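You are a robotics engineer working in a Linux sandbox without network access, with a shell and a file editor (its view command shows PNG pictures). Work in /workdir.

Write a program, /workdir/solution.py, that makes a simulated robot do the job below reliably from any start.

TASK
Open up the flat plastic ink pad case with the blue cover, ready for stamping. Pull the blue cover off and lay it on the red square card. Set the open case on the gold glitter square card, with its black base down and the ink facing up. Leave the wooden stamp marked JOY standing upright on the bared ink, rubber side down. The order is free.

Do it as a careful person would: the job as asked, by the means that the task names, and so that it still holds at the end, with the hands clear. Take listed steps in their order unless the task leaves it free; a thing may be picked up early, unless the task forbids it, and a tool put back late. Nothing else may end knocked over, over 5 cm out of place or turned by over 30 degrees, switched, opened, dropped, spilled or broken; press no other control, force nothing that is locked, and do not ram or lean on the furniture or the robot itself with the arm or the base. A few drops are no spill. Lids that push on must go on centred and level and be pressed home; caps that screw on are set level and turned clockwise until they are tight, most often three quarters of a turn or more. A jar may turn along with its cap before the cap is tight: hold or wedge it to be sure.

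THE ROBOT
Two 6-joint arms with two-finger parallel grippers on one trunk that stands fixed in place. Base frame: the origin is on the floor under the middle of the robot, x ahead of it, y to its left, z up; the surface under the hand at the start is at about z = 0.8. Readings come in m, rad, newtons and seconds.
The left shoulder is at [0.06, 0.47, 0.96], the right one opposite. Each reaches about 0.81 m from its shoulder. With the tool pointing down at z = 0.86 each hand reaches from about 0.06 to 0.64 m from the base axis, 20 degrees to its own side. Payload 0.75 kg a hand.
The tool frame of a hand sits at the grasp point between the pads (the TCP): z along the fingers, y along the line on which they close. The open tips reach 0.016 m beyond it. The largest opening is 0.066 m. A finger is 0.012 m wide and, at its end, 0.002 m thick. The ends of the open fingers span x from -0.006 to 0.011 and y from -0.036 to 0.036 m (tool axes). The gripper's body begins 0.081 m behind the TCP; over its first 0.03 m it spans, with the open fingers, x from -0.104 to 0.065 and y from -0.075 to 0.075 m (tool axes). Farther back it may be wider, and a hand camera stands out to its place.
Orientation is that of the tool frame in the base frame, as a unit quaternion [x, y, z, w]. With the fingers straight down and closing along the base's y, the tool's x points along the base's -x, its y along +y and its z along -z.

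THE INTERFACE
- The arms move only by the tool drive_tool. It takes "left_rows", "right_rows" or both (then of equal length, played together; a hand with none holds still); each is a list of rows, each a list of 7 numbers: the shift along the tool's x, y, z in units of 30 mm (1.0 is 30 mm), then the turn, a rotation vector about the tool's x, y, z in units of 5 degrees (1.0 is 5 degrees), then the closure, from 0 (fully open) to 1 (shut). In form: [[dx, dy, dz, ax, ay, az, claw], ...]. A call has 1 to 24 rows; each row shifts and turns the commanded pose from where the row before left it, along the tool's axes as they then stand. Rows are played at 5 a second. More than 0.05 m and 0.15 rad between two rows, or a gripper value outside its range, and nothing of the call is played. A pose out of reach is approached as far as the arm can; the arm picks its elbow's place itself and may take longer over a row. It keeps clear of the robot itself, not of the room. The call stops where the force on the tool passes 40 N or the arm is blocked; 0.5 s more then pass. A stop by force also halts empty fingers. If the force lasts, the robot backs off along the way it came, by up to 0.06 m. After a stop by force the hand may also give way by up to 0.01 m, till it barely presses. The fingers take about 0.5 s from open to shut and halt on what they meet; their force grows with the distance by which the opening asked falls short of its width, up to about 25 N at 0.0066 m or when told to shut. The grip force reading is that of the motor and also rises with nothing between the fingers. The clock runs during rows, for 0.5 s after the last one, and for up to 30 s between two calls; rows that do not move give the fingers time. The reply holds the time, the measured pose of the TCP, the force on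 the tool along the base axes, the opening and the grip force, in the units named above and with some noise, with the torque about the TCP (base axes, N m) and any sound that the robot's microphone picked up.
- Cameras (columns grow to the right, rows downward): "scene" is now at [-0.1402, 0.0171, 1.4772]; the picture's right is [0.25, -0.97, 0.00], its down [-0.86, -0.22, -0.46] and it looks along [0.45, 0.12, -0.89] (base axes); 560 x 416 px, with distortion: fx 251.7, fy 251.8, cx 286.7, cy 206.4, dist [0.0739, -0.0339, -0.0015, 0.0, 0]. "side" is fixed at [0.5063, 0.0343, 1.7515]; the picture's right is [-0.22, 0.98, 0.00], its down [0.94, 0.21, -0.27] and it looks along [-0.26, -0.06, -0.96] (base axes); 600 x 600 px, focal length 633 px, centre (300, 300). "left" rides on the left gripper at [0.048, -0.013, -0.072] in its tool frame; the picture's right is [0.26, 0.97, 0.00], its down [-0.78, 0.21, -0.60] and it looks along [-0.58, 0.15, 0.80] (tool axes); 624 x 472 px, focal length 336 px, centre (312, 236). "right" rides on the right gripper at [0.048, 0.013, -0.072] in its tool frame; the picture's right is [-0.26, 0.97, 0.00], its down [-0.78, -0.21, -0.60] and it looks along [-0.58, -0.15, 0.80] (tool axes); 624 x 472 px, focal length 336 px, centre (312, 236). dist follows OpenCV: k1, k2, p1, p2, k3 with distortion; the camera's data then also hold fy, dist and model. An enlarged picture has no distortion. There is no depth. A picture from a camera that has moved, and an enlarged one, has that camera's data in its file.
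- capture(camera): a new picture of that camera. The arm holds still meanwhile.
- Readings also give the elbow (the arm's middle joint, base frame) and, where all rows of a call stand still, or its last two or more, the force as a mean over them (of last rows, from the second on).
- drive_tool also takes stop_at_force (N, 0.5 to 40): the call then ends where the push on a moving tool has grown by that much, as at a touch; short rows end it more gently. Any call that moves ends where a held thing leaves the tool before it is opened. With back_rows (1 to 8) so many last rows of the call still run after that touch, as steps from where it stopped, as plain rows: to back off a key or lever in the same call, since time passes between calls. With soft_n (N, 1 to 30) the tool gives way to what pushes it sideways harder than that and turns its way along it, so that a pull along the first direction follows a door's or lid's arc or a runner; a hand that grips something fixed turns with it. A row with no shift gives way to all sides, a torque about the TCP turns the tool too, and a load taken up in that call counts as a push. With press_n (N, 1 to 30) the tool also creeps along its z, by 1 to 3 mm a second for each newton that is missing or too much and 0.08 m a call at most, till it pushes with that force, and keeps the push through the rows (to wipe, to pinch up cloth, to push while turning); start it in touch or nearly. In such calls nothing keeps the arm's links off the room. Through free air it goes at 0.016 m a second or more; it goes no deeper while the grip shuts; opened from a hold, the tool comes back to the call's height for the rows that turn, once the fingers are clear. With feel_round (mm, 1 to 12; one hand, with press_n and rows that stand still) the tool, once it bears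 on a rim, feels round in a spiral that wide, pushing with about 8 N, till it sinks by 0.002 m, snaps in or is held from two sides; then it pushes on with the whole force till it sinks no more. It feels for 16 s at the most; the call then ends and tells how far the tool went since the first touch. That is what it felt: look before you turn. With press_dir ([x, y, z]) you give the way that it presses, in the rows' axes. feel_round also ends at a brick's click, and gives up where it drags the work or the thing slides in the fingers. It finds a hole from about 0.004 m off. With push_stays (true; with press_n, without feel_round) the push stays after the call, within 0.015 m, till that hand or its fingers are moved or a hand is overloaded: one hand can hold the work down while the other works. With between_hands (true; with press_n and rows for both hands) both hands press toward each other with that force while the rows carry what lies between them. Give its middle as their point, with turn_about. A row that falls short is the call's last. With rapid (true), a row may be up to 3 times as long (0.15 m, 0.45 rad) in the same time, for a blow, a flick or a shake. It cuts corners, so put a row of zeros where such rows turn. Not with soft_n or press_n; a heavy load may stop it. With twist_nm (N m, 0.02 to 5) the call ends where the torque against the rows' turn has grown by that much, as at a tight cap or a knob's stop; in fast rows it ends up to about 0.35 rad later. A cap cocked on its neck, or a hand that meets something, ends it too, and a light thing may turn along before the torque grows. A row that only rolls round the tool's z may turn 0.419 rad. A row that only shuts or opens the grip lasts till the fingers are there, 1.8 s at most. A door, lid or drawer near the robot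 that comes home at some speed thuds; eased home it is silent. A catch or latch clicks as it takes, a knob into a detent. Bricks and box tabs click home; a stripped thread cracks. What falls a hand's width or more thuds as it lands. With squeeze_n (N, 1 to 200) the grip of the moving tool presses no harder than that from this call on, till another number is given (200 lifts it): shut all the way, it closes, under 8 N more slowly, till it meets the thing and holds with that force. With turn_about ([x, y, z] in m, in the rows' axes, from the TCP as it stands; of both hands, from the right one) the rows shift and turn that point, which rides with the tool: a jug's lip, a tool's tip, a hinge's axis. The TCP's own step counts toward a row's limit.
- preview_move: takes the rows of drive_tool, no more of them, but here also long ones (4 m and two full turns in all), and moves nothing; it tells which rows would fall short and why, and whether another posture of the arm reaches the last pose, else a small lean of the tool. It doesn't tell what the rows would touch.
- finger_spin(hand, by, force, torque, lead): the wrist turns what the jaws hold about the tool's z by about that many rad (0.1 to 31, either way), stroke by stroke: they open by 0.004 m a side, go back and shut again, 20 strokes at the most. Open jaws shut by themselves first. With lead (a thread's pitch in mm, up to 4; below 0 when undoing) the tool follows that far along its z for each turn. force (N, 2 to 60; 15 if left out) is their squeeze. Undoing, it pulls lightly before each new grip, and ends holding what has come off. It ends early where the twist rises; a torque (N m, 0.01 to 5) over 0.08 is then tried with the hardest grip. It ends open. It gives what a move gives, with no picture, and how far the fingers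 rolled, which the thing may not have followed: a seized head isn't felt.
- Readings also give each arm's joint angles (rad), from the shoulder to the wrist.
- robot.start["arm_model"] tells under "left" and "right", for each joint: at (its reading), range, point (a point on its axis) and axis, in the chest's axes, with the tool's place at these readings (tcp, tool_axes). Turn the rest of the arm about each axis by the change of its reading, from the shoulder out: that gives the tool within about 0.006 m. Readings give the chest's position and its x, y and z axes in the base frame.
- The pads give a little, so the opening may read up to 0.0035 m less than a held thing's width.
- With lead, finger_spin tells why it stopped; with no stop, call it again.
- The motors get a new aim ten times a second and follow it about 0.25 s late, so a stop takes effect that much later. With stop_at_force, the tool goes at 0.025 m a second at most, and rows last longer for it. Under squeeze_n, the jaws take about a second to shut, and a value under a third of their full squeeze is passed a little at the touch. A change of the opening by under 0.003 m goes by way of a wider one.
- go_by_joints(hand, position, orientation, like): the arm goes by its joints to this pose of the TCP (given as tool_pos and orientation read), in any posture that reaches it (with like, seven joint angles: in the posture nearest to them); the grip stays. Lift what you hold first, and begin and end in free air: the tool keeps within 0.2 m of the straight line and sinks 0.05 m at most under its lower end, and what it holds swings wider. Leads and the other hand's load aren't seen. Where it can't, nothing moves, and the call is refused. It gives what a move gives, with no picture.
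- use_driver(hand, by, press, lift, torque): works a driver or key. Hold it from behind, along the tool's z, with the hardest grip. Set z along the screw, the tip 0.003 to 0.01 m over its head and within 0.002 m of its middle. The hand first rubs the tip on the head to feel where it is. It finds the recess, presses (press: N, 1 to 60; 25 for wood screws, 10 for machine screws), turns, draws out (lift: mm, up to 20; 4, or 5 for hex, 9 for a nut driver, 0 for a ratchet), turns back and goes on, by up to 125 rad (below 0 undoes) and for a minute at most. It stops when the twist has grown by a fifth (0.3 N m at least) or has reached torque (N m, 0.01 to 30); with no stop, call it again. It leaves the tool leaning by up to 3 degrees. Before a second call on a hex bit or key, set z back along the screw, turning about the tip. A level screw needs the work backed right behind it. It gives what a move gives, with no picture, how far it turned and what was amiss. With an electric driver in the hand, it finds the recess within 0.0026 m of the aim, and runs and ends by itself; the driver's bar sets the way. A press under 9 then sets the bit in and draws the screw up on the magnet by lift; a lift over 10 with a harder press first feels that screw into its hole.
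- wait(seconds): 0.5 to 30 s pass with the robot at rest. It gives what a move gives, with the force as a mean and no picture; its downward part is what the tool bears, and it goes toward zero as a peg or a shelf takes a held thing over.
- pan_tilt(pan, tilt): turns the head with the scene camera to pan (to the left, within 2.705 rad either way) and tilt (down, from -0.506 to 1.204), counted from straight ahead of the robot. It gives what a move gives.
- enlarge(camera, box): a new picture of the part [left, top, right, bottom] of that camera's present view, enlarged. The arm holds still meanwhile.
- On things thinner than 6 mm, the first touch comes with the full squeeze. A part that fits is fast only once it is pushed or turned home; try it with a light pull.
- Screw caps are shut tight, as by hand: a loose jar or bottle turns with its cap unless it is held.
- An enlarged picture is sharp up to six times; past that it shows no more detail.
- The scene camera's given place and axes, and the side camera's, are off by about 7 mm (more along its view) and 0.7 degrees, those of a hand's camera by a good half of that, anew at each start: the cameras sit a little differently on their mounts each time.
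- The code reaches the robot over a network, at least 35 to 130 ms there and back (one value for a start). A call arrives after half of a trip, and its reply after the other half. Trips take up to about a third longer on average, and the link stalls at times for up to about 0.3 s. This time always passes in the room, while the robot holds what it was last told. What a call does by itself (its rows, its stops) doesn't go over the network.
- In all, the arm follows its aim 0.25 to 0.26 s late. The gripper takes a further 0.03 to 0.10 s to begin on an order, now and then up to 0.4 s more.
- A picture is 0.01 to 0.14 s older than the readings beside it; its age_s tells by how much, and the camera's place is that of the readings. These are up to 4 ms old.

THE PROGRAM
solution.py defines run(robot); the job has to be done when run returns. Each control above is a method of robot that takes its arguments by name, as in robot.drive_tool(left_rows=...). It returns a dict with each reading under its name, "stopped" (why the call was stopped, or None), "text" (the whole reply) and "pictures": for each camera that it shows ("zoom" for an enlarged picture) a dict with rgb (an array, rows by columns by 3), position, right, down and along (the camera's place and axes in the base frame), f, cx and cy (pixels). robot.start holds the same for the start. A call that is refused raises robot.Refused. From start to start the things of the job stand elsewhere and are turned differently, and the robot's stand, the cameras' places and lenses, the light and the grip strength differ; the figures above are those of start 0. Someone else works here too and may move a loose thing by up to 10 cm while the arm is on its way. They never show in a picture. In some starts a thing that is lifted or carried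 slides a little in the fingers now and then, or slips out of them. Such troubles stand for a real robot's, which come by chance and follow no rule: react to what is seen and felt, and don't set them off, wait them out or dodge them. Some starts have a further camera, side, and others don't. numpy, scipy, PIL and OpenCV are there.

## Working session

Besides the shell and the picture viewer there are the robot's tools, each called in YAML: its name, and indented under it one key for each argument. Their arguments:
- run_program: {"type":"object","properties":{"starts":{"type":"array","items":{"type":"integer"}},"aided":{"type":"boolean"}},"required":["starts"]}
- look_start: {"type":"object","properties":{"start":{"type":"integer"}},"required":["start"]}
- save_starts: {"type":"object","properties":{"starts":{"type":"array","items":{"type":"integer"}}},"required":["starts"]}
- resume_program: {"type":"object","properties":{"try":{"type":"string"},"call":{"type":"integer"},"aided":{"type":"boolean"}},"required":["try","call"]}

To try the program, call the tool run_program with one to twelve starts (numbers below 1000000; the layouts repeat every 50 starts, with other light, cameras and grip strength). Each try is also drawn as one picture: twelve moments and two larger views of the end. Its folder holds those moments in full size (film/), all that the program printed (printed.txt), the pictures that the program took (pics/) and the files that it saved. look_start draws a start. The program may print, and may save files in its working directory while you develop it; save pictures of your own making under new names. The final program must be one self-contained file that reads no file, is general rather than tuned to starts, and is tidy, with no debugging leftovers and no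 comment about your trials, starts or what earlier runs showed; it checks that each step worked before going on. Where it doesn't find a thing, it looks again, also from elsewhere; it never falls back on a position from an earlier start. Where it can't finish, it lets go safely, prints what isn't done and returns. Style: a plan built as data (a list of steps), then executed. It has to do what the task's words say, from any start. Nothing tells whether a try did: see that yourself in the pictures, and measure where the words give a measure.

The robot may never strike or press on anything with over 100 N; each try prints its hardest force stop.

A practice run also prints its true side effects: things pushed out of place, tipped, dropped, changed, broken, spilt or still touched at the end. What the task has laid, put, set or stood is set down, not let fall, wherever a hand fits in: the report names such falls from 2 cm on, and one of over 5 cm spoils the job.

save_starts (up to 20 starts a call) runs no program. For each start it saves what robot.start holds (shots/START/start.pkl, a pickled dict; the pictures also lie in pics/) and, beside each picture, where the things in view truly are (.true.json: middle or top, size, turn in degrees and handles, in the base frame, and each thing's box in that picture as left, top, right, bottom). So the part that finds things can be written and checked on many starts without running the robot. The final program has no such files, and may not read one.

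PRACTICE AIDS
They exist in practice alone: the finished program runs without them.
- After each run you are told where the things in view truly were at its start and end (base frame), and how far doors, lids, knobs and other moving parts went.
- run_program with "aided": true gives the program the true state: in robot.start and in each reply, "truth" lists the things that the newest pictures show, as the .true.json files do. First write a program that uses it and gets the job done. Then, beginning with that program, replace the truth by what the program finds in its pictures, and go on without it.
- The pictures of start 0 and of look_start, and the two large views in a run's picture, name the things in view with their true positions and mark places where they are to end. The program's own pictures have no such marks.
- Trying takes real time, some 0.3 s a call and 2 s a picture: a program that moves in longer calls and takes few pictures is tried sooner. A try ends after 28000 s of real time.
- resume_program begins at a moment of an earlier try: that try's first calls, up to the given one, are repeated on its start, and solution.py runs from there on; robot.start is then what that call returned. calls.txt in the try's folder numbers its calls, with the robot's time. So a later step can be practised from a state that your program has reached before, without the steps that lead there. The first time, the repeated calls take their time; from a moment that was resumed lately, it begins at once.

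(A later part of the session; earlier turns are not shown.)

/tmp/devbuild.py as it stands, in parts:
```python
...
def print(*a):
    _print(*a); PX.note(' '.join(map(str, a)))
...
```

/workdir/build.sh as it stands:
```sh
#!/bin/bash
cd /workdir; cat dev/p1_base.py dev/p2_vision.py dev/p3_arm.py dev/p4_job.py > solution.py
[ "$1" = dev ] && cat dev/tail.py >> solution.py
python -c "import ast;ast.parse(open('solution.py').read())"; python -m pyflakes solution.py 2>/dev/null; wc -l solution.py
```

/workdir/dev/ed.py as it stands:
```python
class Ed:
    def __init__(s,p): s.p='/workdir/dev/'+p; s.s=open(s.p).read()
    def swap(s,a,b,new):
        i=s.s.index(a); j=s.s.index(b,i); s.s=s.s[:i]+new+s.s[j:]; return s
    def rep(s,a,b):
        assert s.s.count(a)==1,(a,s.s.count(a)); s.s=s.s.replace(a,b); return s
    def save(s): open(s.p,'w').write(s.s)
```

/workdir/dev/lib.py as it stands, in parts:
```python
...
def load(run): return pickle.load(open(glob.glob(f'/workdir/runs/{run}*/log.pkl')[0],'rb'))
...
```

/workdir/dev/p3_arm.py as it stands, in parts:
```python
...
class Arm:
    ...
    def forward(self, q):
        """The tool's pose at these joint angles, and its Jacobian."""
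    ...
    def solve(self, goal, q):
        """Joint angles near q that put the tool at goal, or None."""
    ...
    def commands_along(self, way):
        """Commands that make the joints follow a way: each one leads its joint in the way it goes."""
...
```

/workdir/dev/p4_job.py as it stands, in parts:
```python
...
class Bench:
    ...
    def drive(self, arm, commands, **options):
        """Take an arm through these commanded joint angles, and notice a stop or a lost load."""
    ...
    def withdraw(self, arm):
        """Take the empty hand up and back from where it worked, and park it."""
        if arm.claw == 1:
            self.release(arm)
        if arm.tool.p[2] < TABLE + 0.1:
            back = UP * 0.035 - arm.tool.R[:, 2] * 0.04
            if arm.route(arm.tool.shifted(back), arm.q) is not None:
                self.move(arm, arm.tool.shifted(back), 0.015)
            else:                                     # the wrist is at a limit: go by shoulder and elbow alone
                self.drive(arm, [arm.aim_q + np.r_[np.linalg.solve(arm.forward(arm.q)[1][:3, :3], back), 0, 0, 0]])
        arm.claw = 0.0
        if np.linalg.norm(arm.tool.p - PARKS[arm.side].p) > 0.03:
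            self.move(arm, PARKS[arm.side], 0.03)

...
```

```bash
cd /workdir; python - <<'EOF'
import pickle,glob,numpy as np
np.set_printoptions(precision=1,suppress=True,linewidth=200)
A=[]
for f in sorted(glob.glob('runs/029*/log.pkl')+glob.glob('runs/031*/log.pkl')+glob.glob('runs/038*/log.pkl')):
    L=[e for e in pickle.load(open(f,'rb')) if e[0]=='lead']
    A+=[(e[6],e[3],e[4]) for e in L]
    if '205' in f:
        for e in L:
            if e[2]=='right' and 165<e[1]<275: print(e[1],(e[6]*1000)[0],(e[6]*1000)[1],'miss',e[3]*1000)
X=np.array([a[0] for a in A])*1000
for p in (1,10,50,90,99): print(p,np.percentile(X,p,axis=0).ravel())
print('miss learned',np.percentile([np.linalg.norm(a[1])*1000 for a in A],[50,90,99]),'fixed',np.percentile([np.linalg.norm(a[2])*1000 for a in A],[50,90,99]))
EOF
```

```text
169 [ -2.2 -25.4  -7.9  -2.7  -4.3   0.7] [ 2.5 16.4  7.3 -5.   3.3 -1.4] miss [-0.8  0.4  1.8]
170 [ -1.4 -23.1  -7.9 -12.9  -4.3   0.7] [ 2.5 16.4  4.8 -5.   3.6  8.7] miss [-0.6 -2.5 -0.1]
194 [  3.5 -19.5 -13.1 -16.1  -4.3   6.4] [ 2.5 16.4  4.8 -5.   6.   8.7] miss [ 1.7 -4.1  0.4]
196 [  3.5 -19.5 -15.6 -17.   -3.6   6.4] [ 8.2 18.7  4.8 -5.   6.  12.4] miss [-2.2  0.3  0.2]
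197 [  5.5 -17.6 -15.6 -17.   -3.6   7.7] [ 8.2 18.7  1.2 -5.   3.9 12.4] miss [ 0.1 -1.  -0.5]
199 [  5.5 -17.6 -16.9 -12.4  -3.6   7.7] [ 7.5 19.7  1.2 -5.   3.5 11.5] miss [-0.4  1.2  0.4]
200 [  6.8 -17.5 -16.9 -12.4  -3.6   9.7] [ 7.5 19.7 -0.2 -5.   3.3 11.5] miss [-1.2  1.9  2. ]
202 [  6.8 -17.5 -16.2 -17.7  -6.3   9.7] [ 7.1 21.5 -0.2 -5.   3.3 17.2] miss [-1.7  4.6  0.2]
237 [  6.8 -17.5 -15.3 -20.3  -5.    9.7] [ 7.1 20.6 -0.2 -5.   3.3 20.1] miss [-1.3  2.5  0.4]
238 [  6.8 -16.8 -15.3 -21.7  -5.    9.7] [ 7.1 20.6 -0.2 -5.   6.7 21.6] miss [-1.2 -1.4 -1.1]
262 [  9.1 -15.8 -18.6 -22.3  -5.   10.1] [ 7.1 20.6 -0.2 -5.   6.3 21.6] miss [ 0.6 -2.5 -0.2]
264 [  9.1 -15.8 -19.2 -19.1  -5.8  10.1] [ 9.  21.6 -0.2 -5.   6.3 17.6] miss [-1.3  1.3  1.1]
265 [  9.8 -15.2 -19.2 -19.1  -5.8   8.6] [ 9.  21.6 -0.9 -5.   3.5 17.6] miss [ 0.1 -1.1  0.1]
267 [  9.8 -15.2 -20.5 -15.1  -5.8   8.6] [ 8.4 23.1 -0.9 -5.   3.1 13.2] miss [-0.6  1.9  0.5]
268 [  9.9 -15.2 -20.5 -15.1  -5.8  10.6] [ 8.4 23.1 -2.1 -5.   2.8 13.2] miss [0.1 3.2 1.5]
270 [  9.9 -15.2 -18.1 -19.   -5.6  10.6] [ 7.2 22.5 -2.1 -5.   2.8 18.1] miss [-3.7  6.4 -0.1]
274 [  3.2 -15.2 -18.1 -19.   -5.2  10.6] [  7.2  21.9  -2.1 -11.    2.8  18.1] miss [-0.2  3.8  0.5]
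1 [-11.2 -37.6 -18.6 -19.2 -14.7 -16.5  -1.3   0.6  -0.2 -12.3  -5.5  -6.4]
10 [ -4.2 -30.7 -14.4 -14.5 -11.8 -10.5   1.3   6.9   4.3  -5.3  -1.2  -2.2]
50 [ -0.7 -24.1  -9.2  -3.4  -7.4  -3.    3.   11.9   8.    3.    3.7   4.4]
90 [  2.8 -17.8  -4.8   3.7  -3.4   5.8   5.2  16.6  13.2  14.1   7.1  12.1]
99 [  7.1 -13.2   1.1  12.2   5.5  11.5   7.5  22.8  18.2  21.9  13.5  18.8]
miss learned [2.7 5.3 9.7] fixed [ 2.7  5.  10.8]
```

```bash
cd /workdir/dev; python - <<'EOF'
from ed import Ed
Ed('p4_job.py').rep('''                self.drive(arm, [arm.aim_q + np.r_[np.linalg.solve(arm.forward(arm.q)[1][:3, :3], back), 0, 0, 0]])
''','''                turns = np.linalg.solve(arm.forward(arm.q)[1][:3, :3], back)
                self.drive(arm, arm.commands_along([arm.q, arm.q + np.r_[turns, 0, 0, 0]]))
''').save()
EOF
cd ..; ./build.sh dev
```

```text
1194 solution.py
```

run_program:
  starts: [205,302,315,319,323,306,308,313,317,324]
  aided: true

```text
start 205: the program ran to its end; ended at 217 s after 173 calls; force stops 0; side effects: none; picture: runs/040_start205/film.png
truly, at the start (base frame, m): blue ink pad middle [0.47, 0.07, 0.807], turned -90.0 degrees; red square card middle [0.392, 0.228, 0.8], turned 33.0 degrees; gold glitter card middle [0.391, -0.061, 0.8], turned 78.0 degrees; joy stamp middle [0.466, -0.196, 0.813], turned 38.0 degrees; teal sparkle pen middle [0.527, -0.315, 0.806], turned 92.0 degrees; teal pen cap middle [0.529, -0.37, 0.806], turned 92.0 degrees; silver sparkle pen middle [0.564, -0.318, 0.806], turned 95.0 degrees; silver pen cap middle [0.569, -0.374, 0.806], turned 95.0 degrees; gold sparkle pen middle [0.601, -0.322, 0.806], turned 98.0 degrees; red stopper pin middle [0.598, -0.195, 0.802], turned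 -165.0 degrees; gold pen cap middle [0.608, -0.377, 0.806], turned 98.0 degrees; wax picker middle [0.635, -0.297, 0.804], turned -3.0 degrees; blue ink pad lid middle [0.47, 0.07, 0.812], turned -90.0 degrees; medium snowflake die middle [0.545, -0.475, 0.8], turned -90.0 degrees; die press crank middle [0.647, -0.595, 0.926], turned to 0.0 degrees (shut 0.0, open 1440.0); small acrylic block middle [0.612, 0.042, 0.809], turned -75.0 degrees
truly, at the end (base frame, m): blue ink pad middle [0.394, -0.063, 0.807], turned -103.0 degrees; red square card middle [0.392, 0.228, 0.8], turned 33.0 degrees; gold glitter card middle [0.391, -0.061, 0.8], turned 79.0 degrees; joy stamp middle [0.399, -0.067, 0.827], turned 76.0 degrees; blue ink pad lid middle [0.394, 0.23, 0.806], turned -56.0 degrees; teal sparkle pen middle [0.527, -0.315, 0.806], turned 92.0 degrees; teal pen cap middle [0.529, -0.37, 0.806], turned 92.0 degrees; large acrylic block middle [0.555, 0.325, 0.806], turned -82.0 degrees; silver sparkle pen middle [0.564, -0.318, 0.806], turned 95.0 degrees; silver pen cap middle [0.569, -0.374, 0.806], turned 95.0 degrees; gold sparkle pen middle [0.601, -0.322, 0.806], turned 98.0 degrees; white background card middle [0.57, 0.45, 0.8], turned -94.0 degrees; medium snowflake die middle [0.545, -0.475, 0.8], turned -90.0 degrees; gold pen cap middle [0.608, -0.377, 0.806], turned 98.0 degrees; wax picker middle [0.635, -0.297, 0.804], turned -3.0 degrees; cream note card middle [0.655, 0.325, 0.8], turned -87.0 degrees
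truly, parts that move: die press crank turns from 0 (shut) to 1440 (open) degrees: 0 at the start, 0 to 0 on the way, 0 at the end
Step: bring the closed case within reach of both hands
Step: pull the blue cover off
Step: lay the cover on the red card
Step: set the open case on the gold card
Trouble: the open case has been moved
Step: set the open case on the gold card
Step: stand the JOY stamp on the ink
All done.
RESULT blue ink pad lid [2. 2. 6.] yaw 1 tilt 0
RESULT blue ink pad [ 3. -2.  7.] yaw -2 tilt 0
RESULT joy stamp [ 5. -4. 20.] yaw -1 tilt 0

start 302: the program ran to its end; ended at 178 s after 138 calls; force stops 0; side effects: none; picture: runs/040_start302/film.png
truly, at the start (base frame, m): blue ink pad middle [0.42, 0.07, 0.807], turned -90.0 degrees; red square card middle [0.305, 0.23, 0.8], turned 24.0 degrees; gold glitter card middle [0.387, -0.061, 0.8], turned -83.0 degrees; joy stamp middle [0.298, -0.122, 0.813], turned -169.0 degrees; blue ink pad lid middle [0.42, 0.07, 0.812], turned -90.0 degrees; small acrylic block middle [0.562, 0.042, 0.809], turned -75.0 degrees; large acrylic block middle [0.505, 0.325, 0.806], turned -82.0 degrees; medium silver snowflake middle [0.577, 0.052, 0.804], turned -88.0 degrees; teal sparkle pen middle [0.477, -0.315, 0.806], turned 92.0 degrees; glue nozzle middle [0.617, 0.062, 0.816], turned -5.0 degrees; silver sparkle pen middle [0.514, -0.318, 0.806], turned 95.0 degrees; small silver snowflake middle [0.619, 0.083, 0.804], turned -67.0 degrees; fine-tip glue bottle middle [0.614, 0.022, 0.816], turned -5.0 degrees; white card panel middle [0.618, 0.045, 0.804], turned -129.0 degrees; teal pen cap middle [0.479, -0.37, 0.806], turned 92.0 degrees; grid paper pad middle [0.624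, 0.039, 0.802], turned -90.0 degrees
truly, at the end (base frame, m): blue ink pad middle [0.39, -0.056, 0.807], turned -85.0 degrees; red square card middle [0.305, 0.23, 0.8], turned 24.0 degrees; gold glitter card middle [0.387, -0.061, 0.8], turned -83.0 degrees; joy stamp middle [0.39, -0.054, 0.827], turned 96.0 degrees; teal sparkle pen middle [0.477, -0.315, 0.806], turned 92.0 degrees; teal pen cap middle [0.479, -0.37, 0.806], turned 92.0 degrees; large acrylic block middle [0.505, 0.325, 0.806], turned -82.0 degrees; blue ink pad lid middle [0.305, 0.229, 0.806], turned -156.0 degrees; silver sparkle pen middle [0.514, -0.318, 0.806], turned 95.0 degrees; silver pen cap middle [0.519, -0.374, 0.806], turned 95.0 degrees; gold sparkle pen middle [0.551, -0.322, 0.806], turned 98.0 degrees; gold pen cap middle [0.558, -0.377, 0.806], turned 98.0 degrees; white background card middle [0.52, 0.45, 0.8], turned -94.0 degrees; medium snowflake die middle [0.495, -0.475, 0.8], turned -90.0 degrees; wax picker middle [0.585, -0.297, 0.804], turned -3.0 degrees; red stopper pin middle [0.548, -0.195, 0.802], turned -165.0 degrees
Step: pull the blue cover off
Step: lay the cover on the red card
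Step: set the open case on the gold card
Step: stand the JOY stamp on the ink
All done.
RESULT blue ink pad lid [ 0. -1.  6.] yaw 0 tilt 0
RESULT blue ink pad [3. 5. 7.] yaw -2 tilt 0
RESULT joy stamp [ 0.  2. 20.] yaw 1 tilt 0

start 315: the program ran to its end; ended at 224 s after 177 calls; force stops 0; side effects: none; picture: runs/040_start315/film.png
truly, at the start (base frame, m): blue ink pad middle [0.42, 0.07, 0.807], turned -90.0 degrees; red square card middle [0.374, 0.21, 0.8], turned -142.0 degrees; gold glitter card middle [0.357, -0.046, 0.8], turned 103.0 degrees; joy stamp middle [0.387, -0.207, 0.813], turned 9.0 degrees; blue ink pad lid middle [0.42, 0.07, 0.812], turned -90.0 degrees; teal sparkle pen middle [0.477, -0.314, 0.806], turned 92.0 degrees; small acrylic block middle [0.562, 0.042, 0.809], turned -75.0 degrees; medium silver snowflake middle [0.577, 0.053, 0.804], turned -88.0 degrees; silver sparkle pen middle [0.514, -0.318, 0.806], turned 95.0 degrees; teal pen cap middle [0.479, -0.37, 0.806], turned 92.0 degrees; large acrylic block middle [0.505, 0.325, 0.806], turned -82.0 degrees; gold sparkle pen middle [0.551, -0.322, 0.806], turned 98.0 degrees; glue nozzle middle [0.617, 0.062, 0.816], turned -5.0 degrees; small silver snowflake middle [0.619, 0.083, 0.804], turned -67.0 degrees; fine-tip glue bottle middle [0.614, 0.022, 0.816], turned -5.0 degrees; silver pen cap middle [0.519, -0.374, 0.806], turned 95.0 degrees
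truly, at the end (base frame, m): blue ink pad middle [0.364, -0.042, 0.807], turned -74.0 degrees; red square card middle [0.374, 0.21, 0.8], turned -142.0 degrees; gold glitter card middle [0.357, -0.046, 0.8], turned 103.0 degrees; joy stamp middle [0.368, -0.041, 0.827], turned -75.0 degrees; teal sparkle pen middle [0.477, -0.314, 0.806], turned 92.0 degrees; teal pen cap middle [0.479, -0.37, 0.806], turned 92.0 degrees; silver sparkle pen middle [0.514, -0.318, 0.806], turned 95.0 degrees; blue ink pad lid middle [0.369, 0.213, 0.806], turned -143.0 degrees; large acrylic block middle [0.505, 0.325, 0.806], turned -82.0 degrees; silver pen cap middle [0.519, -0.374, 0.806], turned 95.0 degrees; gold sparkle pen middle [0.551, -0.322, 0.806], turned 98.0 degrees; gold pen cap middle [0.558, -0.377, 0.806], turned 98.0 degrees; medium snowflake die middle [0.495, -0.475, 0.8], turned -90.0 degrees; white background card middle [0.52, 0.45, 0.8], turned -94.0 degrees; wax picker middle [0.585, -0.297, 0.804], turned -3.0 degrees; red stopper pin middle [0.548, -0.195, 0.802], turned -165.0 degrees
Step: bring the closed case within reach of both hands
Trouble: stopped in row 3 (left hand): the held thing left the tool; the commanded pose is now the measured one; the closed case has left the left hand
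Step: pull the blue cover off
Trouble: stopped in row 5 (left hand): the held thing left the tool; the commanded pose is now the measured one; the blue cover has left the left hand
Step: lay the cover on the red card
Step: set the open case on the gold card
Step: stand the JOY stamp on the ink
All done.
RESULT blue ink pad lid [-5.  3.  6.] yaw -1 tilt 0
RESULT blue ink pad [7. 4. 7.] yaw 3 tilt 0
RESULT joy stamp [ 4.  1. 20.] yaw -1 tilt 0

start 319: the program ran to its end; ended at 200 s after 157 calls; force stops 0; side effects: none; picture: runs/040_start319/film.png
truly, at the start (base frame, m): blue ink pad middle [0.42, 0.07, 0.807], turned -90.0 degrees; red square card middle [0.394, 0.347, 0.8], turned -157.0 degrees; gold glitter card middle [0.383, -0.032, 0.8], turned 100.0 degrees; joy stamp middle [0.297, -0.127, 0.813], turned -167.0 degrees; blue ink pad lid middle [0.42, 0.07, 0.812], turned -90.0 degrees; teal sparkle pen middle [0.477, -0.314, 0.806], turned 92.0 degrees; silver sparkle pen middle [0.514, -0.318, 0.806], turned 95.0 degrees; teal pen cap middle [0.479, -0.37, 0.806], turned 92.0 degrees; gold sparkle pen middle [0.551, -0.322, 0.806], turned 98.0 degrees; silver pen cap middle [0.519, -0.374, 0.806], turned 95.0 degrees; wax picker middle [0.585, -0.297, 0.804], turned -3.0 degrees; small acrylic block middle [0.562, 0.042, 0.809], turned -75.0 degrees; gold pen cap middle [0.558, -0.377, 0.806], turned 98.0 degrees; large acrylic block middle [0.505, 0.325, 0.806], turned -82.0 degrees; medium silver snowflake middle [0.577, 0.053, 0.804], turned -88.0 degrees; glue nozzle middle [0.617, 0.062, 0.816], turned -5.0 degrees
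truly, at the end (base frame, m): blue ink pad middle [0.384, -0.031, 0.807], turned -81.0 degrees; red square card middle [0.394, 0.347, 0.8], turned -157.0 degrees; gold glitter card middle [0.383, -0.032, 0.8], turned 100.0 degrees; joy stamp middle [0.383, -0.03, 0.827], turned 99.0 degrees; blue ink pad lid middle [0.393, 0.344, 0.806], turned -67.0 degrees; large acrylic block middle [0.505, 0.325, 0.806], turned -82.0 degrees; teal sparkle pen middle [0.477, -0.314, 0.806], turned 92.0 degrees; teal pen cap middle [0.479, -0.37, 0.806], turned 92.0 degrees; silver sparkle pen middle [0.514, -0.318, 0.806], turned 95.0 degrees; silver pen cap middle [0.519, -0.374, 0.806], turned 95.0 degrees; gold sparkle pen middle [0.551, -0.322, 0.806], turned 98.0 degrees; white background card middle [0.52, 0.45, 0.8], turned -94.0 degrees; gold pen cap middle [0.558, -0.377, 0.806], turned 98.0 degrees; medium snowflake die middle [0.495, -0.475, 0.8], turned -90.0 degrees; wax picker middle [0.585, -0.297, 0.804], turned -3.0 degrees; cream note card middle [0.605, 0.325, 0.8], turned -87.0 degrees
Step: bring the closed case within reach of both hands
Step: pull the blue cover off
Step: lay the cover on the red card
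Step: set the open case on the gold card
Step: stand the JOY stamp on the ink
All done.
RESULT blue ink pad lid [-1. -3.  6.] yaw 0 tilt 0
RESULT blue ink pad [1. 1. 7.] yaw -1 tilt 0
RESULT joy stamp [-1.  1. 20.] yaw 0 tilt 0

start 323: the program ran to its end; ended at 231 s after 189 calls; force stops 0; side effects: none; picture: runs/040_start323/film.png
truly, at the start (base frame, m): blue ink pad middle [0.42, 0.07, 0.807], turned -90.0 degrees; red square card middle [0.395, 0.225, 0.8], turned -122.0 degrees; gold glitter card middle [0.275, -0.065, 0.8], turned 51.0 degrees; joy stamp middle [0.406, -0.104, 0.813], turned 158.0 degrees; teal sparkle pen middle [0.477, -0.314, 0.806], turned 92.0 degrees; blue ink pad lid middle [0.42, 0.07, 0.812], turned -90.0 degrees; silver sparkle pen middle [0.514, -0.318, 0.806], turned 95.0 degrees; teal pen cap middle [0.479, -0.37, 0.806], turned 92.0 degrees; gold sparkle pen middle [0.551, -0.322, 0.806], turned 98.0 degrees; silver pen cap middle [0.519, -0.374, 0.806], turned 95.0 degrees; wax picker middle [0.585, -0.297, 0.804], turned -3.0 degrees; gold pen cap middle [0.558, -0.377, 0.806], turned 98.0 degrees; small acrylic block middle [0.562, 0.042, 0.809], turned -75.0 degrees; medium silver snowflake middle [0.577, 0.053, 0.804], turned -88.0 degrees; medium snowflake die middle [0.495, -0.475, 0.8], turned -90.0 degrees; glue nozzle middle [0.617, 0.062, 0.816], turned -5.0 degrees
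truly, at the end (base frame, m): blue ink pad middle [0.279, -0.062, 0.807], turned -40.0 degrees; red square card middle [0.395, 0.225, 0.8], turned -122.0 degrees; gold glitter card middle [0.275, -0.064, 0.8], turned 51.0 degrees; joy stamp middle [0.28, -0.057, 0.827], turned 139.0 degrees; teal sparkle pen middle [0.477, -0.314, 0.806], turned 92.0 degrees; teal pen cap middle [0.479, -0.37, 0.806], turned 92.0 degrees; blue ink pad lid middle [0.395, 0.224, 0.806], turned -121.0 degrees; large acrylic block middle [0.505, 0.325, 0.806], turned -82.0 degrees; silver sparkle pen middle [0.514, -0.318, 0.806], turned 95.0 degrees; silver pen cap middle [0.519, -0.374, 0.806], turned 95.0 degrees; gold sparkle pen middle [0.551, -0.322, 0.806], turned 98.0 degrees; gold pen cap middle [0.558, -0.377, 0.806], turned 98.0 degrees; white background card middle [0.52, 0.45, 0.8], turned -94.0 degrees; medium snowflake die middle [0.495, -0.475, 0.8], turned -90.0 degrees; wax picker middle [0.585, -0.297, 0.804], turned -3.0 degrees; red stopper pin middle [0.548, -0.195, 0.802], turned -165.0 degrees
Step: bring the closed case within reach of both hands
Step: pull the blue cover off
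Step: lay the cover on the red card
Step: set the open case on the gold card
Trouble: stopped in row 3 (right hand): the held thing left the tool; the commanded pose is now the measured one; the open case has left the right hand
Step: set the open case on the gold card
Step: stand the JOY stamp on the ink
All done.
RESULT blue ink pad lid [ 0. -1.  6.] yaw 1 tilt 0
RESULT blue ink pad [4. 2. 7.] yaw -1 tilt 0
RESULT joy stamp [ 1.  5. 20.] yaw -1 tilt 0

start 306: the program ran to its end; ended at 291 s after 223 calls; force stops 0; side effects: none; picture: runs/040_start306/film.png
truly, at the start (base frame, m): blue ink pad middle [0.42, 0.07, 0.807], turned -90.0 degrees; red square card middle [0.385, 0.193, 0.8], turned -109.0 degrees; gold glitter card middle [0.295, -0.109, 0.8], turned -54.0 degrees; joy stamp middle [0.307, -0.222, 0.813], turned 103.0 degrees; blue ink pad lid middle [0.42, 0.07, 0.812], turned -90.0 degrees; small acrylic block middle [0.562, 0.042, 0.809], turned -75.0 degrees; medium silver snowflake middle [0.577, 0.052, 0.804], turned -88.0 degrees; fine-tip glue bottle middle [0.614, 0.022, 0.816], turned -5.0 degrees; glue nozzle middle [0.617, 0.062, 0.816], turned -5.0 degrees; white card panel middle [0.618, 0.045, 0.804], turned -129.0 degrees; small silver snowflake middle [0.619, 0.083, 0.804], turned -67.0 degrees; grid paper pad middle [0.624, 0.039, 0.802], turned -90.0 degrees; large silver snowflake middle [0.634, 0.016, 0.804], turned -33.0 degrees; teal sparkle pen middle [0.477, -0.315, 0.806], turned 92.0 degrees; teal pen cap middle [0.479, -0.37, 0.806], turned 92.0 degrees; silver sparkle pen middle [0.514, -0.318, 0.806], turned 95.0 degrees
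truly, at the end (base frame, m): blue ink pad middle [0.296, -0.105, 0.807], turned -54.0 degrees; red square card middle [0.385, 0.193, 0.8], turned -109.0 degrees; gold glitter card middle [0.296, -0.109, 0.8], turned -54.0 degrees; joy stamp middle [0.297, -0.103, 0.827], turned 127.0 degrees; teal sparkle pen middle [0.477, -0.315, 0.806], turned 92.0 degrees; teal pen cap middle [0.479, -0.37, 0.806], turned 92.0 degrees; silver sparkle pen middle [0.514, -0.318, 0.806], turned 95.0 degrees; large acrylic block middle [0.505, 0.325, 0.806], turned -82.0 degrees; silver pen cap middle [0.519, -0.374, 0.806], turned 95.0 degrees; blue ink pad lid middle [0.386, 0.19, 0.806], turned -109.0 degrees; gold sparkle pen middle [0.551, -0.322, 0.806], turned 98.0 degrees; gold pen cap middle [0.558, -0.377, 0.806], turned 98.0 degrees; medium snowflake die middle [0.495, -0.475, 0.8], turned -90.0 degrees; white background card middle [0.52, 0.45, 0.8], turned -94.0 degrees; wax picker middle [0.585, -0.297, 0.804], turned -3.0 degrees; cream note card middle [0.605, 0.325, 0.8], turned -87.0 degrees
Step: bring the closed case within reach of both hands
Step: pull the blue cover off
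Step: lay the cover on the red card
Step: set the open case on the gold card
Trouble: the open case has been moved
Step: set the open case on the gold card
Trouble: stopped in row 12 (right hand): the held thing left the tool; the commanded pose is now the measured one; the open case has left the right hand
Step: set the open case on the gold card
Trouble: stopped in row 4 (right hand): the held thing left the tool; the commanded pose is now the measured one; the open case has left the right hand
Step: set the open case on the gold card
Step: stand the JOY stamp on the ink
All done.
RESULT blue ink pad lid [ 1. -3.  6.] yaw 0 tilt 0
RESULT blue ink pad [0. 4. 7.] yaw 0 tilt 0
RESULT joy stamp [ 1.  2. 20.] yaw 1 tilt 0

start 308: the program ran to its end; ended at 199 s after 168 calls; force stops 0; side effects: none; picture: runs/040_start308/film.png
truly, at the start (base frame, m): blue ink pad middle [0.42, 0.07, 0.807], turned -90.0 degrees; red square card middle [0.336, 0.29, 0.8], turned 132.0 degrees; gold glitter card middle [0.377, -0.091, 0.8], turned -54.0 degrees; joy stamp middle [0.423, -0.256, 0.813], turned 120.0 degrees; blue ink pad lid middle [0.42, 0.07, 0.812], turned -90.0 degrees; small acrylic block middle [0.562, 0.042, 0.809], turned -75.0 degrees; medium silver snowflake middle [0.577, 0.052, 0.804], turned -88.0 degrees; fine-tip glue bottle middle [0.614, 0.022, 0.816], turned -5.0 degrees; glue nozzle middle [0.617, 0.062, 0.816], turned -5.0 degrees; white card panel middle [0.618, 0.045, 0.804], turned -129.0 degrees; small silver snowflake middle [0.619, 0.083, 0.804], turned -67.0 degrees; grid paper pad middle [0.624, 0.039, 0.802], turned -90.0 degrees; teal sparkle pen middle [0.477, -0.315, 0.806], turned 92.0 degrees; large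 silver snowflake middle [0.634, 0.016, 0.804], turned -33.0 degrees; silver sparkle pen middle [0.514, -0.318, 0.806], turned 95.0 degrees; teal pen cap middle [0.479, -0.37, 0.806], turned 92.0 degrees
truly, at the end (base frame, m): blue ink pad middle [0.378, -0.09, 0.807], turned -54.0 degrees; red square card middle [0.336, 0.29, 0.8], turned 132.0 degrees; gold glitter card middle [0.377, -0.091, 0.8], turned -54.0 degrees; joy stamp middle [0.382, -0.091, 0.827], turned 125.0 degrees; blue ink pad lid middle [0.335, 0.29, 0.806], turned -138.0 degrees; teal sparkle pen middle [0.477, -0.315, 0.806], turned 92.0 degrees; teal pen cap middle [0.479, -0.37, 0.806], turned 92.0 degrees; large acrylic block middle [0.505, 0.325, 0.806], turned -82.0 degrees; silver sparkle pen middle [0.514, -0.318, 0.806], turned 95.0 degrees; silver pen cap middle [0.519, -0.374, 0.806], turned 95.0 degrees; gold sparkle pen middle [0.551, -0.322, 0.806], turned 98.0 degrees; gold pen cap middle [0.558, -0.377, 0.806], turned 98.0 degrees; medium snowflake die middle [0.495, -0.475, 0.8], turned -90.0 degrees; white background card middle [0.52, 0.45, 0.8], turned -94.0 degrees; wax picker middle [0.585, -0.297, 0.804], turned -3.0 degrees; cream note card middle [0.605, 0.325, 0.8], turned -87.0 degrees
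Step: bring the closed case within reach of both hands
Step: pull the blue cover off
Step: lay the cover on the red card
Step: set the open case on the gold card
Step: stand the JOY stamp on the ink
All done.
RESULT blue ink pad lid [-1.  0.  6.] yaw 0 tilt 0
RESULT blue ink pad [1. 1. 7.] yaw 0 tilt 0
RESULT joy stamp [ 4. -1. 20.] yaw -1 tilt 0

start 313: the program ran to its end; ended at 225 s after 178 calls; force stops 0; side effects: none; picture: runs/040_start313/film.png
truly, at the start (base frame, m): blue ink pad middle [0.47, 0.07, 0.807], turned -90.0 degrees; red square card middle [0.392, 0.265, 0.8], turned -5.0 degrees; gold glitter card middle [0.333, -0.076, 0.8], turned -84.0 degrees; joy stamp middle [0.442, -0.28, 0.813], turned -139.0 degrees; blue ink pad lid middle [0.47, 0.07, 0.812], turned -90.0 degrees; teal sparkle pen middle [0.527, -0.315, 0.806], turned 92.0 degrees; small acrylic block middle [0.612, 0.042, 0.809], turned -75.0 degrees; silver sparkle pen middle [0.564, -0.318, 0.806], turned 95.0 degrees; medium silver snowflake middle [0.627, 0.052, 0.804], turned -88.0 degrees; teal pen cap middle [0.529, -0.37, 0.806], turned 92.0 degrees; gold sparkle pen middle [0.601, -0.322, 0.806], turned 98.0 degrees; large acrylic block middle [0.555, 0.325, 0.806], turned -82.0 degrees; silver pen cap middle [0.569, -0.374, 0.806], turned 95.0 degrees; glue nozzle middle [0.667, 0.062, 0.816], turned -5.0 degrees; fine-tip glue bottle middle [0.664, 0.022, 0.816], turned -5.0 degrees; small silver snowflake middle [0.669, 0.083, 0.804], turned -67.0 degrees
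truly, at the end (base frame, m): blue ink pad middle [0.332, -0.071, 0.807], turned -83.0 degrees; red square card middle [0.392, 0.265, 0.8], turned -5.0 degrees; gold glitter card middle [0.333, -0.075, 0.8], turned -84.0 degrees; joy stamp middle [0.331, -0.071, 0.827], turned -83.0 degrees; blue ink pad lid middle [0.395, 0.263, 0.806], turned -94.0 degrees; teal sparkle pen middle [0.527, -0.315, 0.806], turned 92.0 degrees; teal pen cap middle [0.529, -0.37, 0.806], turned 92.0 degrees; silver sparkle pen middle [0.564, -0.318, 0.806], turned 95.0 degrees; silver pen cap middle [0.569, -0.374, 0.806], turned 95.0 degrees; large acrylic block middle [0.555, 0.325, 0.806], turned -82.0 degrees; gold sparkle pen middle [0.601, -0.322, 0.806], turned 98.0 degrees; medium snowflake die middle [0.545, -0.475, 0.8], turned -90.0 degrees; gold pen cap middle [0.608, -0.377, 0.806], turned 98.0 degrees; white background card middle [0.57, 0.45, 0.8], turned -94.0 degrees; wax picker middle [0.635, -0.297, 0.804], turned -3.0 degrees; cream note card middle [0.655, 0.325, 0.8], turned -87.0 degrees
Step: bring the closed case within reach of both hands
Step: pull the blue cover off
Step: lay the cover on the red card
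Step: set the open case on the gold card
Trouble: the open case has been moved
Step: set the open case on the gold card
Step: stand the JOY stamp on the ink
All done.
RESULT blue ink pad lid [ 3. -2.  6.] yaw 1 tilt 0
RESULT blue ink pad [-1.  4.  7.] yaw 1 tilt 0
RESULT joy stamp [-1.  0. 20.] yaw 0 tilt 0

start 317: the program ran to its end; ended at 178 s after 135 calls; force stops 0; side effects: none; picture: runs/040_start317/film.png
truly, at the start (base frame, m): blue ink pad middle [0.42, 0.07, 0.807], turned -90.0 degrees; red square card middle [0.395, 0.253, 0.8], turned -46.0 degrees; gold glitter card middle [0.326, -0.015, 0.8], turned -157.0 degrees; joy stamp middle [0.355, -0.123, 0.813], turned -41.0 degrees; blue ink pad lid middle [0.42, 0.07, 0.812], turned -90.0 degrees; teal sparkle pen middle [0.477, -0.315, 0.806], turned 92.0 degrees; small acrylic block middle [0.562, 0.042, 0.809], turned -75.0 degrees; silver sparkle pen middle [0.514, -0.318, 0.806], turned 95.0 degrees; medium silver snowflake middle [0.577, 0.052, 0.804], turned -88.0 degrees; teal pen cap middle [0.479, -0.37, 0.806], turned 92.0 degrees; gold sparkle pen middle [0.551, -0.322, 0.806], turned 98.0 degrees; silver pen cap middle [0.519, -0.374, 0.806], turned 95.0 degrees; glue nozzle middle [0.617, 0.062, 0.816], turned -5.0 degrees; fine-tip glue bottle middle [0.614, 0.022, 0.816], turned -5.0 degrees; small silver snowflake middle [0.619, 0.083, 0.804], turned -67.0 degrees; large acrylic block middle [0.505, 0.325, 0.806], turned -82.0 degrees
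truly, at the end (base frame, m): blue ink pad middle [0.324, -0.017, 0.807], turned -66.0 degrees; red square card middle [0.395, 0.253, 0.8], turned -46.0 degrees; gold glitter card middle [0.326, -0.015, 0.8], turned -158.0 degrees; joy stamp middle [0.323, -0.021, 0.827], turned -65.0 degrees; teal sparkle pen middle [0.477, -0.315, 0.806], turned 92.0 degrees; teal pen cap middle [0.479, -0.37, 0.806], turned 92.0 degrees; blue ink pad lid middle [0.401, 0.25, 0.806], turned 43.0 degrees; silver sparkle pen middle [0.514, -0.318, 0.806], turned 95.0 degrees; large acrylic block middle [0.505, 0.325, 0.806], turned -82.0 degrees; silver pen cap middle [0.519, -0.374, 0.806], turned 95.0 degrees; gold sparkle pen middle [0.551, -0.322, 0.806], turned 98.0 degrees; gold pen cap middle [0.558, -0.377, 0.806], turned 98.0 degrees; medium snowflake die middle [0.495, -0.475, 0.8], turned -90.0 degrees; white background card middle [0.52, 0.45, 0.8], turned -94.0 degrees; wax picker middle [0.585, -0.297, 0.804], turned -3.0 degrees; cream note card middle [0.605, 0.325, 0.8], turned -87.0 degrees
Step: pull the blue cover off
Step: lay the cover on the red card
Step: set the open case on the gold card
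Step: stand the JOY stamp on the ink
All done.
RESULT blue ink pad lid [ 6. -3.  6.] yaw -1 tilt 0
RESULT blue ink pad [-2. -2.  7.] yaw 2 tilt 0
RESULT joy stamp [-1. -4. 20.] yaw 1 tilt 0

start 324: the program ran to its end; ended at 200 s after 169 calls; force stops 0; side effects: none; picture: runs/040_start324/film.png
truly, at the start (base frame, m): blue ink pad middle [0.47, 0.02, 0.807], turned -90.0 degrees; red square card middle [0.39, 0.205, 0.8], turned -61.0 degrees; gold glitter card middle [0.388, -0.102, 0.8], turned -26.0 degrees; joy stamp middle [0.446, -0.295, 0.813], turned 88.0 degrees; blue ink pad lid middle [0.47, 0.02, 0.812], turned -90.0 degrees; small acrylic block middle [0.612, -0.008, 0.809], turned -75.0 degrees; medium silver snowflake middle [0.627, 0.002, 0.804], turned -88.0 degrees; teal sparkle pen middle [0.527, -0.365, 0.806], turned 92.0 degrees; large acrylic block middle [0.555, 0.275, 0.806], turned -82.0 degrees; silver sparkle pen middle [0.564, -0.368, 0.806], turned 95.0 degrees; glue nozzle middle [0.667, 0.012, 0.816], turned -5.0 degrees; fine-tip glue bottle middle [0.664, -0.028, 0.816], turned -5.0 degrees; small silver snowflake middle [0.669, 0.033, 0.804], turned -67.0 degrees; teal pen cap middle [0.529, -0.42, 0.806], turned 92.0 degrees; white card panel middle [0.668, -0.005, 0.804], turned -129.0 degrees; grid paper pad middle [0.674, -0.011, 0.802], turned -90.0 degrees
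truly, at the end (base frame, m): blue ink pad middle [0.39, -0.099, 0.807], turned -116.0 degrees; red square card middle [0.391, 0.203, 0.8], turned -61.0 degrees; gold glitter card middle [0.388, -0.102, 0.8], turned -26.0 degrees; joy stamp middle [0.39, -0.098, 0.827], turned 65.0 degrees; blue ink pad lid middle [0.397, 0.2, 0.806], turned -60.0 degrees; teal sparkle pen middle [0.527, -0.365, 0.806], turned 92.0 degrees; large acrylic block middle [0.555, 0.275, 0.806], turned -82.0 degrees; teal pen cap middle [0.529, -0.42, 0.806], turned 92.0 degrees; silver sparkle pen middle [0.564, -0.368, 0.806], turned 95.0 degrees; white background card middle [0.57, 0.4, 0.8], turned -94.0 degrees; silver pen cap middle [0.569, -0.424, 0.806], turned 95.0 degrees; gold sparkle pen middle [0.601, -0.372, 0.806], turned 98.0 degrees; red stopper pin middle [0.598, -0.245, 0.802], turned -165.0 degrees; gold pen cap middle [0.608, -0.427, 0.806], turned 98.0 degrees; wax picker middle [0.635, -0.347, 0.804], turned -3.0 degrees; medium snowflake die middle [0.545, -0.525, 0.8], turned -90.0 degrees
Step: bring the closed case within reach of both hands
Step: pull the blue cover off
Step: lay the cover on the red card
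Step: set the open case on the gold card
Step: stand the JOY stamp on the ink
All done.
RESULT blue ink pad lid [ 6. -3.  6.] yaw 1 tilt 0
RESULT blue ink pad [2. 3. 7.] yaw 0 tilt 0
RESULT joy stamp [ 0.  1. 20.] yaw 1 tilt 0
```

```bash
cd /workdir; ./build.sh; cp solution.py dev/final_candidate_2.py; diff dev/final_candidate_1.py solution.py; awk 'length>120' solution.py | wc -l; grep -nE "truth|pickle|open\(|trace|start [0-9]" solution.py | grep -v "is_open"
```

```text
1126 solution.py
222c222,223
<         hidden = reshaped((hidden | glare) & ~shows, cv2.MORPH_DILATE, 5)
---
>         fringe = reshaped(blue, cv2.MORPH_DILATE, 5)
>         hidden = reshaped((hidden | glare | fringe) & ~shows, cv2.MORPH_DILATE, 5)
265c266,267
<             score *= allowed[::step, ::step] & (shown > 0.12) & (missing < 0.25 * shown + 0.04) & (spilt < 0.45)
---
>             score *= allowed[::step, ::step] & (shown > 0.12) & (spilt < 0.45)
>             score *= missing < 0.25 * shown + 0.04 + 0.05 * nearness[::step, ::step]
531a534
>         self.push = reply[self.side + "_contact_force"][2]
596,598c599,604
<     def strain(self, goals):
<         """How near the joints come to their limits at a series of goals: about 1 at ease, inf out of reach."""
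<         q, worst = self.q, 0.0
---
>     def strain(self, goals, per_turn=0.0):
>         """How near the joints come to their limits at a series of goals: about 1 at ease, inf out of reach.
> 
>         Each radian that the wrist rolls on the way adds per_turn.
>         """
>         q, worst, rolled = self.q, 0.0, 0.0
603c609
<             q = way[-1]
---
>             q, rolled = way[-1], rolled + abs(way[-1][5] - q[5])
606c612
<         return worst
---
>         return worst + per_turn * rolled
663a670
> TOUCH = 13.0              # an upward force, in newtons, that is more than the joints' friction
729c736
<         """Nudge the hand down to a place; True if it stops following first (friction swamps the forces)."""
---
>         """Nudge the hand down to a place; True if it touches something first and stops following."""
742c749
<             if lost > 0.0045:
---
>             if lost > 0.0045 or lost > 0 and arm.push > TOUCH:
771c778,783
<             self.move(arm, arm.tool.shifted(UP * 0.035 - arm.tool.R[:, 2] * 0.04), 0.015)
---
>             back = UP * 0.035 - arm.tool.R[:, 2] * 0.04
>             if arm.route(arm.tool.shifted(back), arm.q) is not None:
>                 self.move(arm, arm.tool.shifted(back), 0.015)
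>             else:                                     # the wrist is at a limit: go by shoulder and elbow alone
>                 turns = np.linalg.solve(arm.forward(arm.q)[1][:3, :3], back)
>                 self.drive(arm, arm.commands_along([arm.q, arm.q + np.r_[turns, 0, 0, 0]]))
960,962c972,973
<         def cost(arm, start, hold, end, first):
<             stations = first + [ahead(end, overshoot), end]
<             return arm.strain([station @ hold for station in stations]) + 0.2 * abs(wrap(end.yaw - start.yaw))
---
>         def cost(arm, hold, end, *start):
>             return arm.strain([station @ hold for station in (*start, ahead(end, overshoot), end)], per_turn=0.15)
964c975
<         options = [(cost(arm, arm.tool @ arm.held, arm.held.inverse(), end, []), arm, None, None, end)
---
>         options = [(cost(arm, arm.held.inverse(), end), arm, None, None, end)
968c979
<             options = [(cost(arm, start, grip.pose, end, [start]), arm, start, grip, end)
---
>             options = [(cost(arm, grip.pose, end, start), arm, start, grip, end)
0
```

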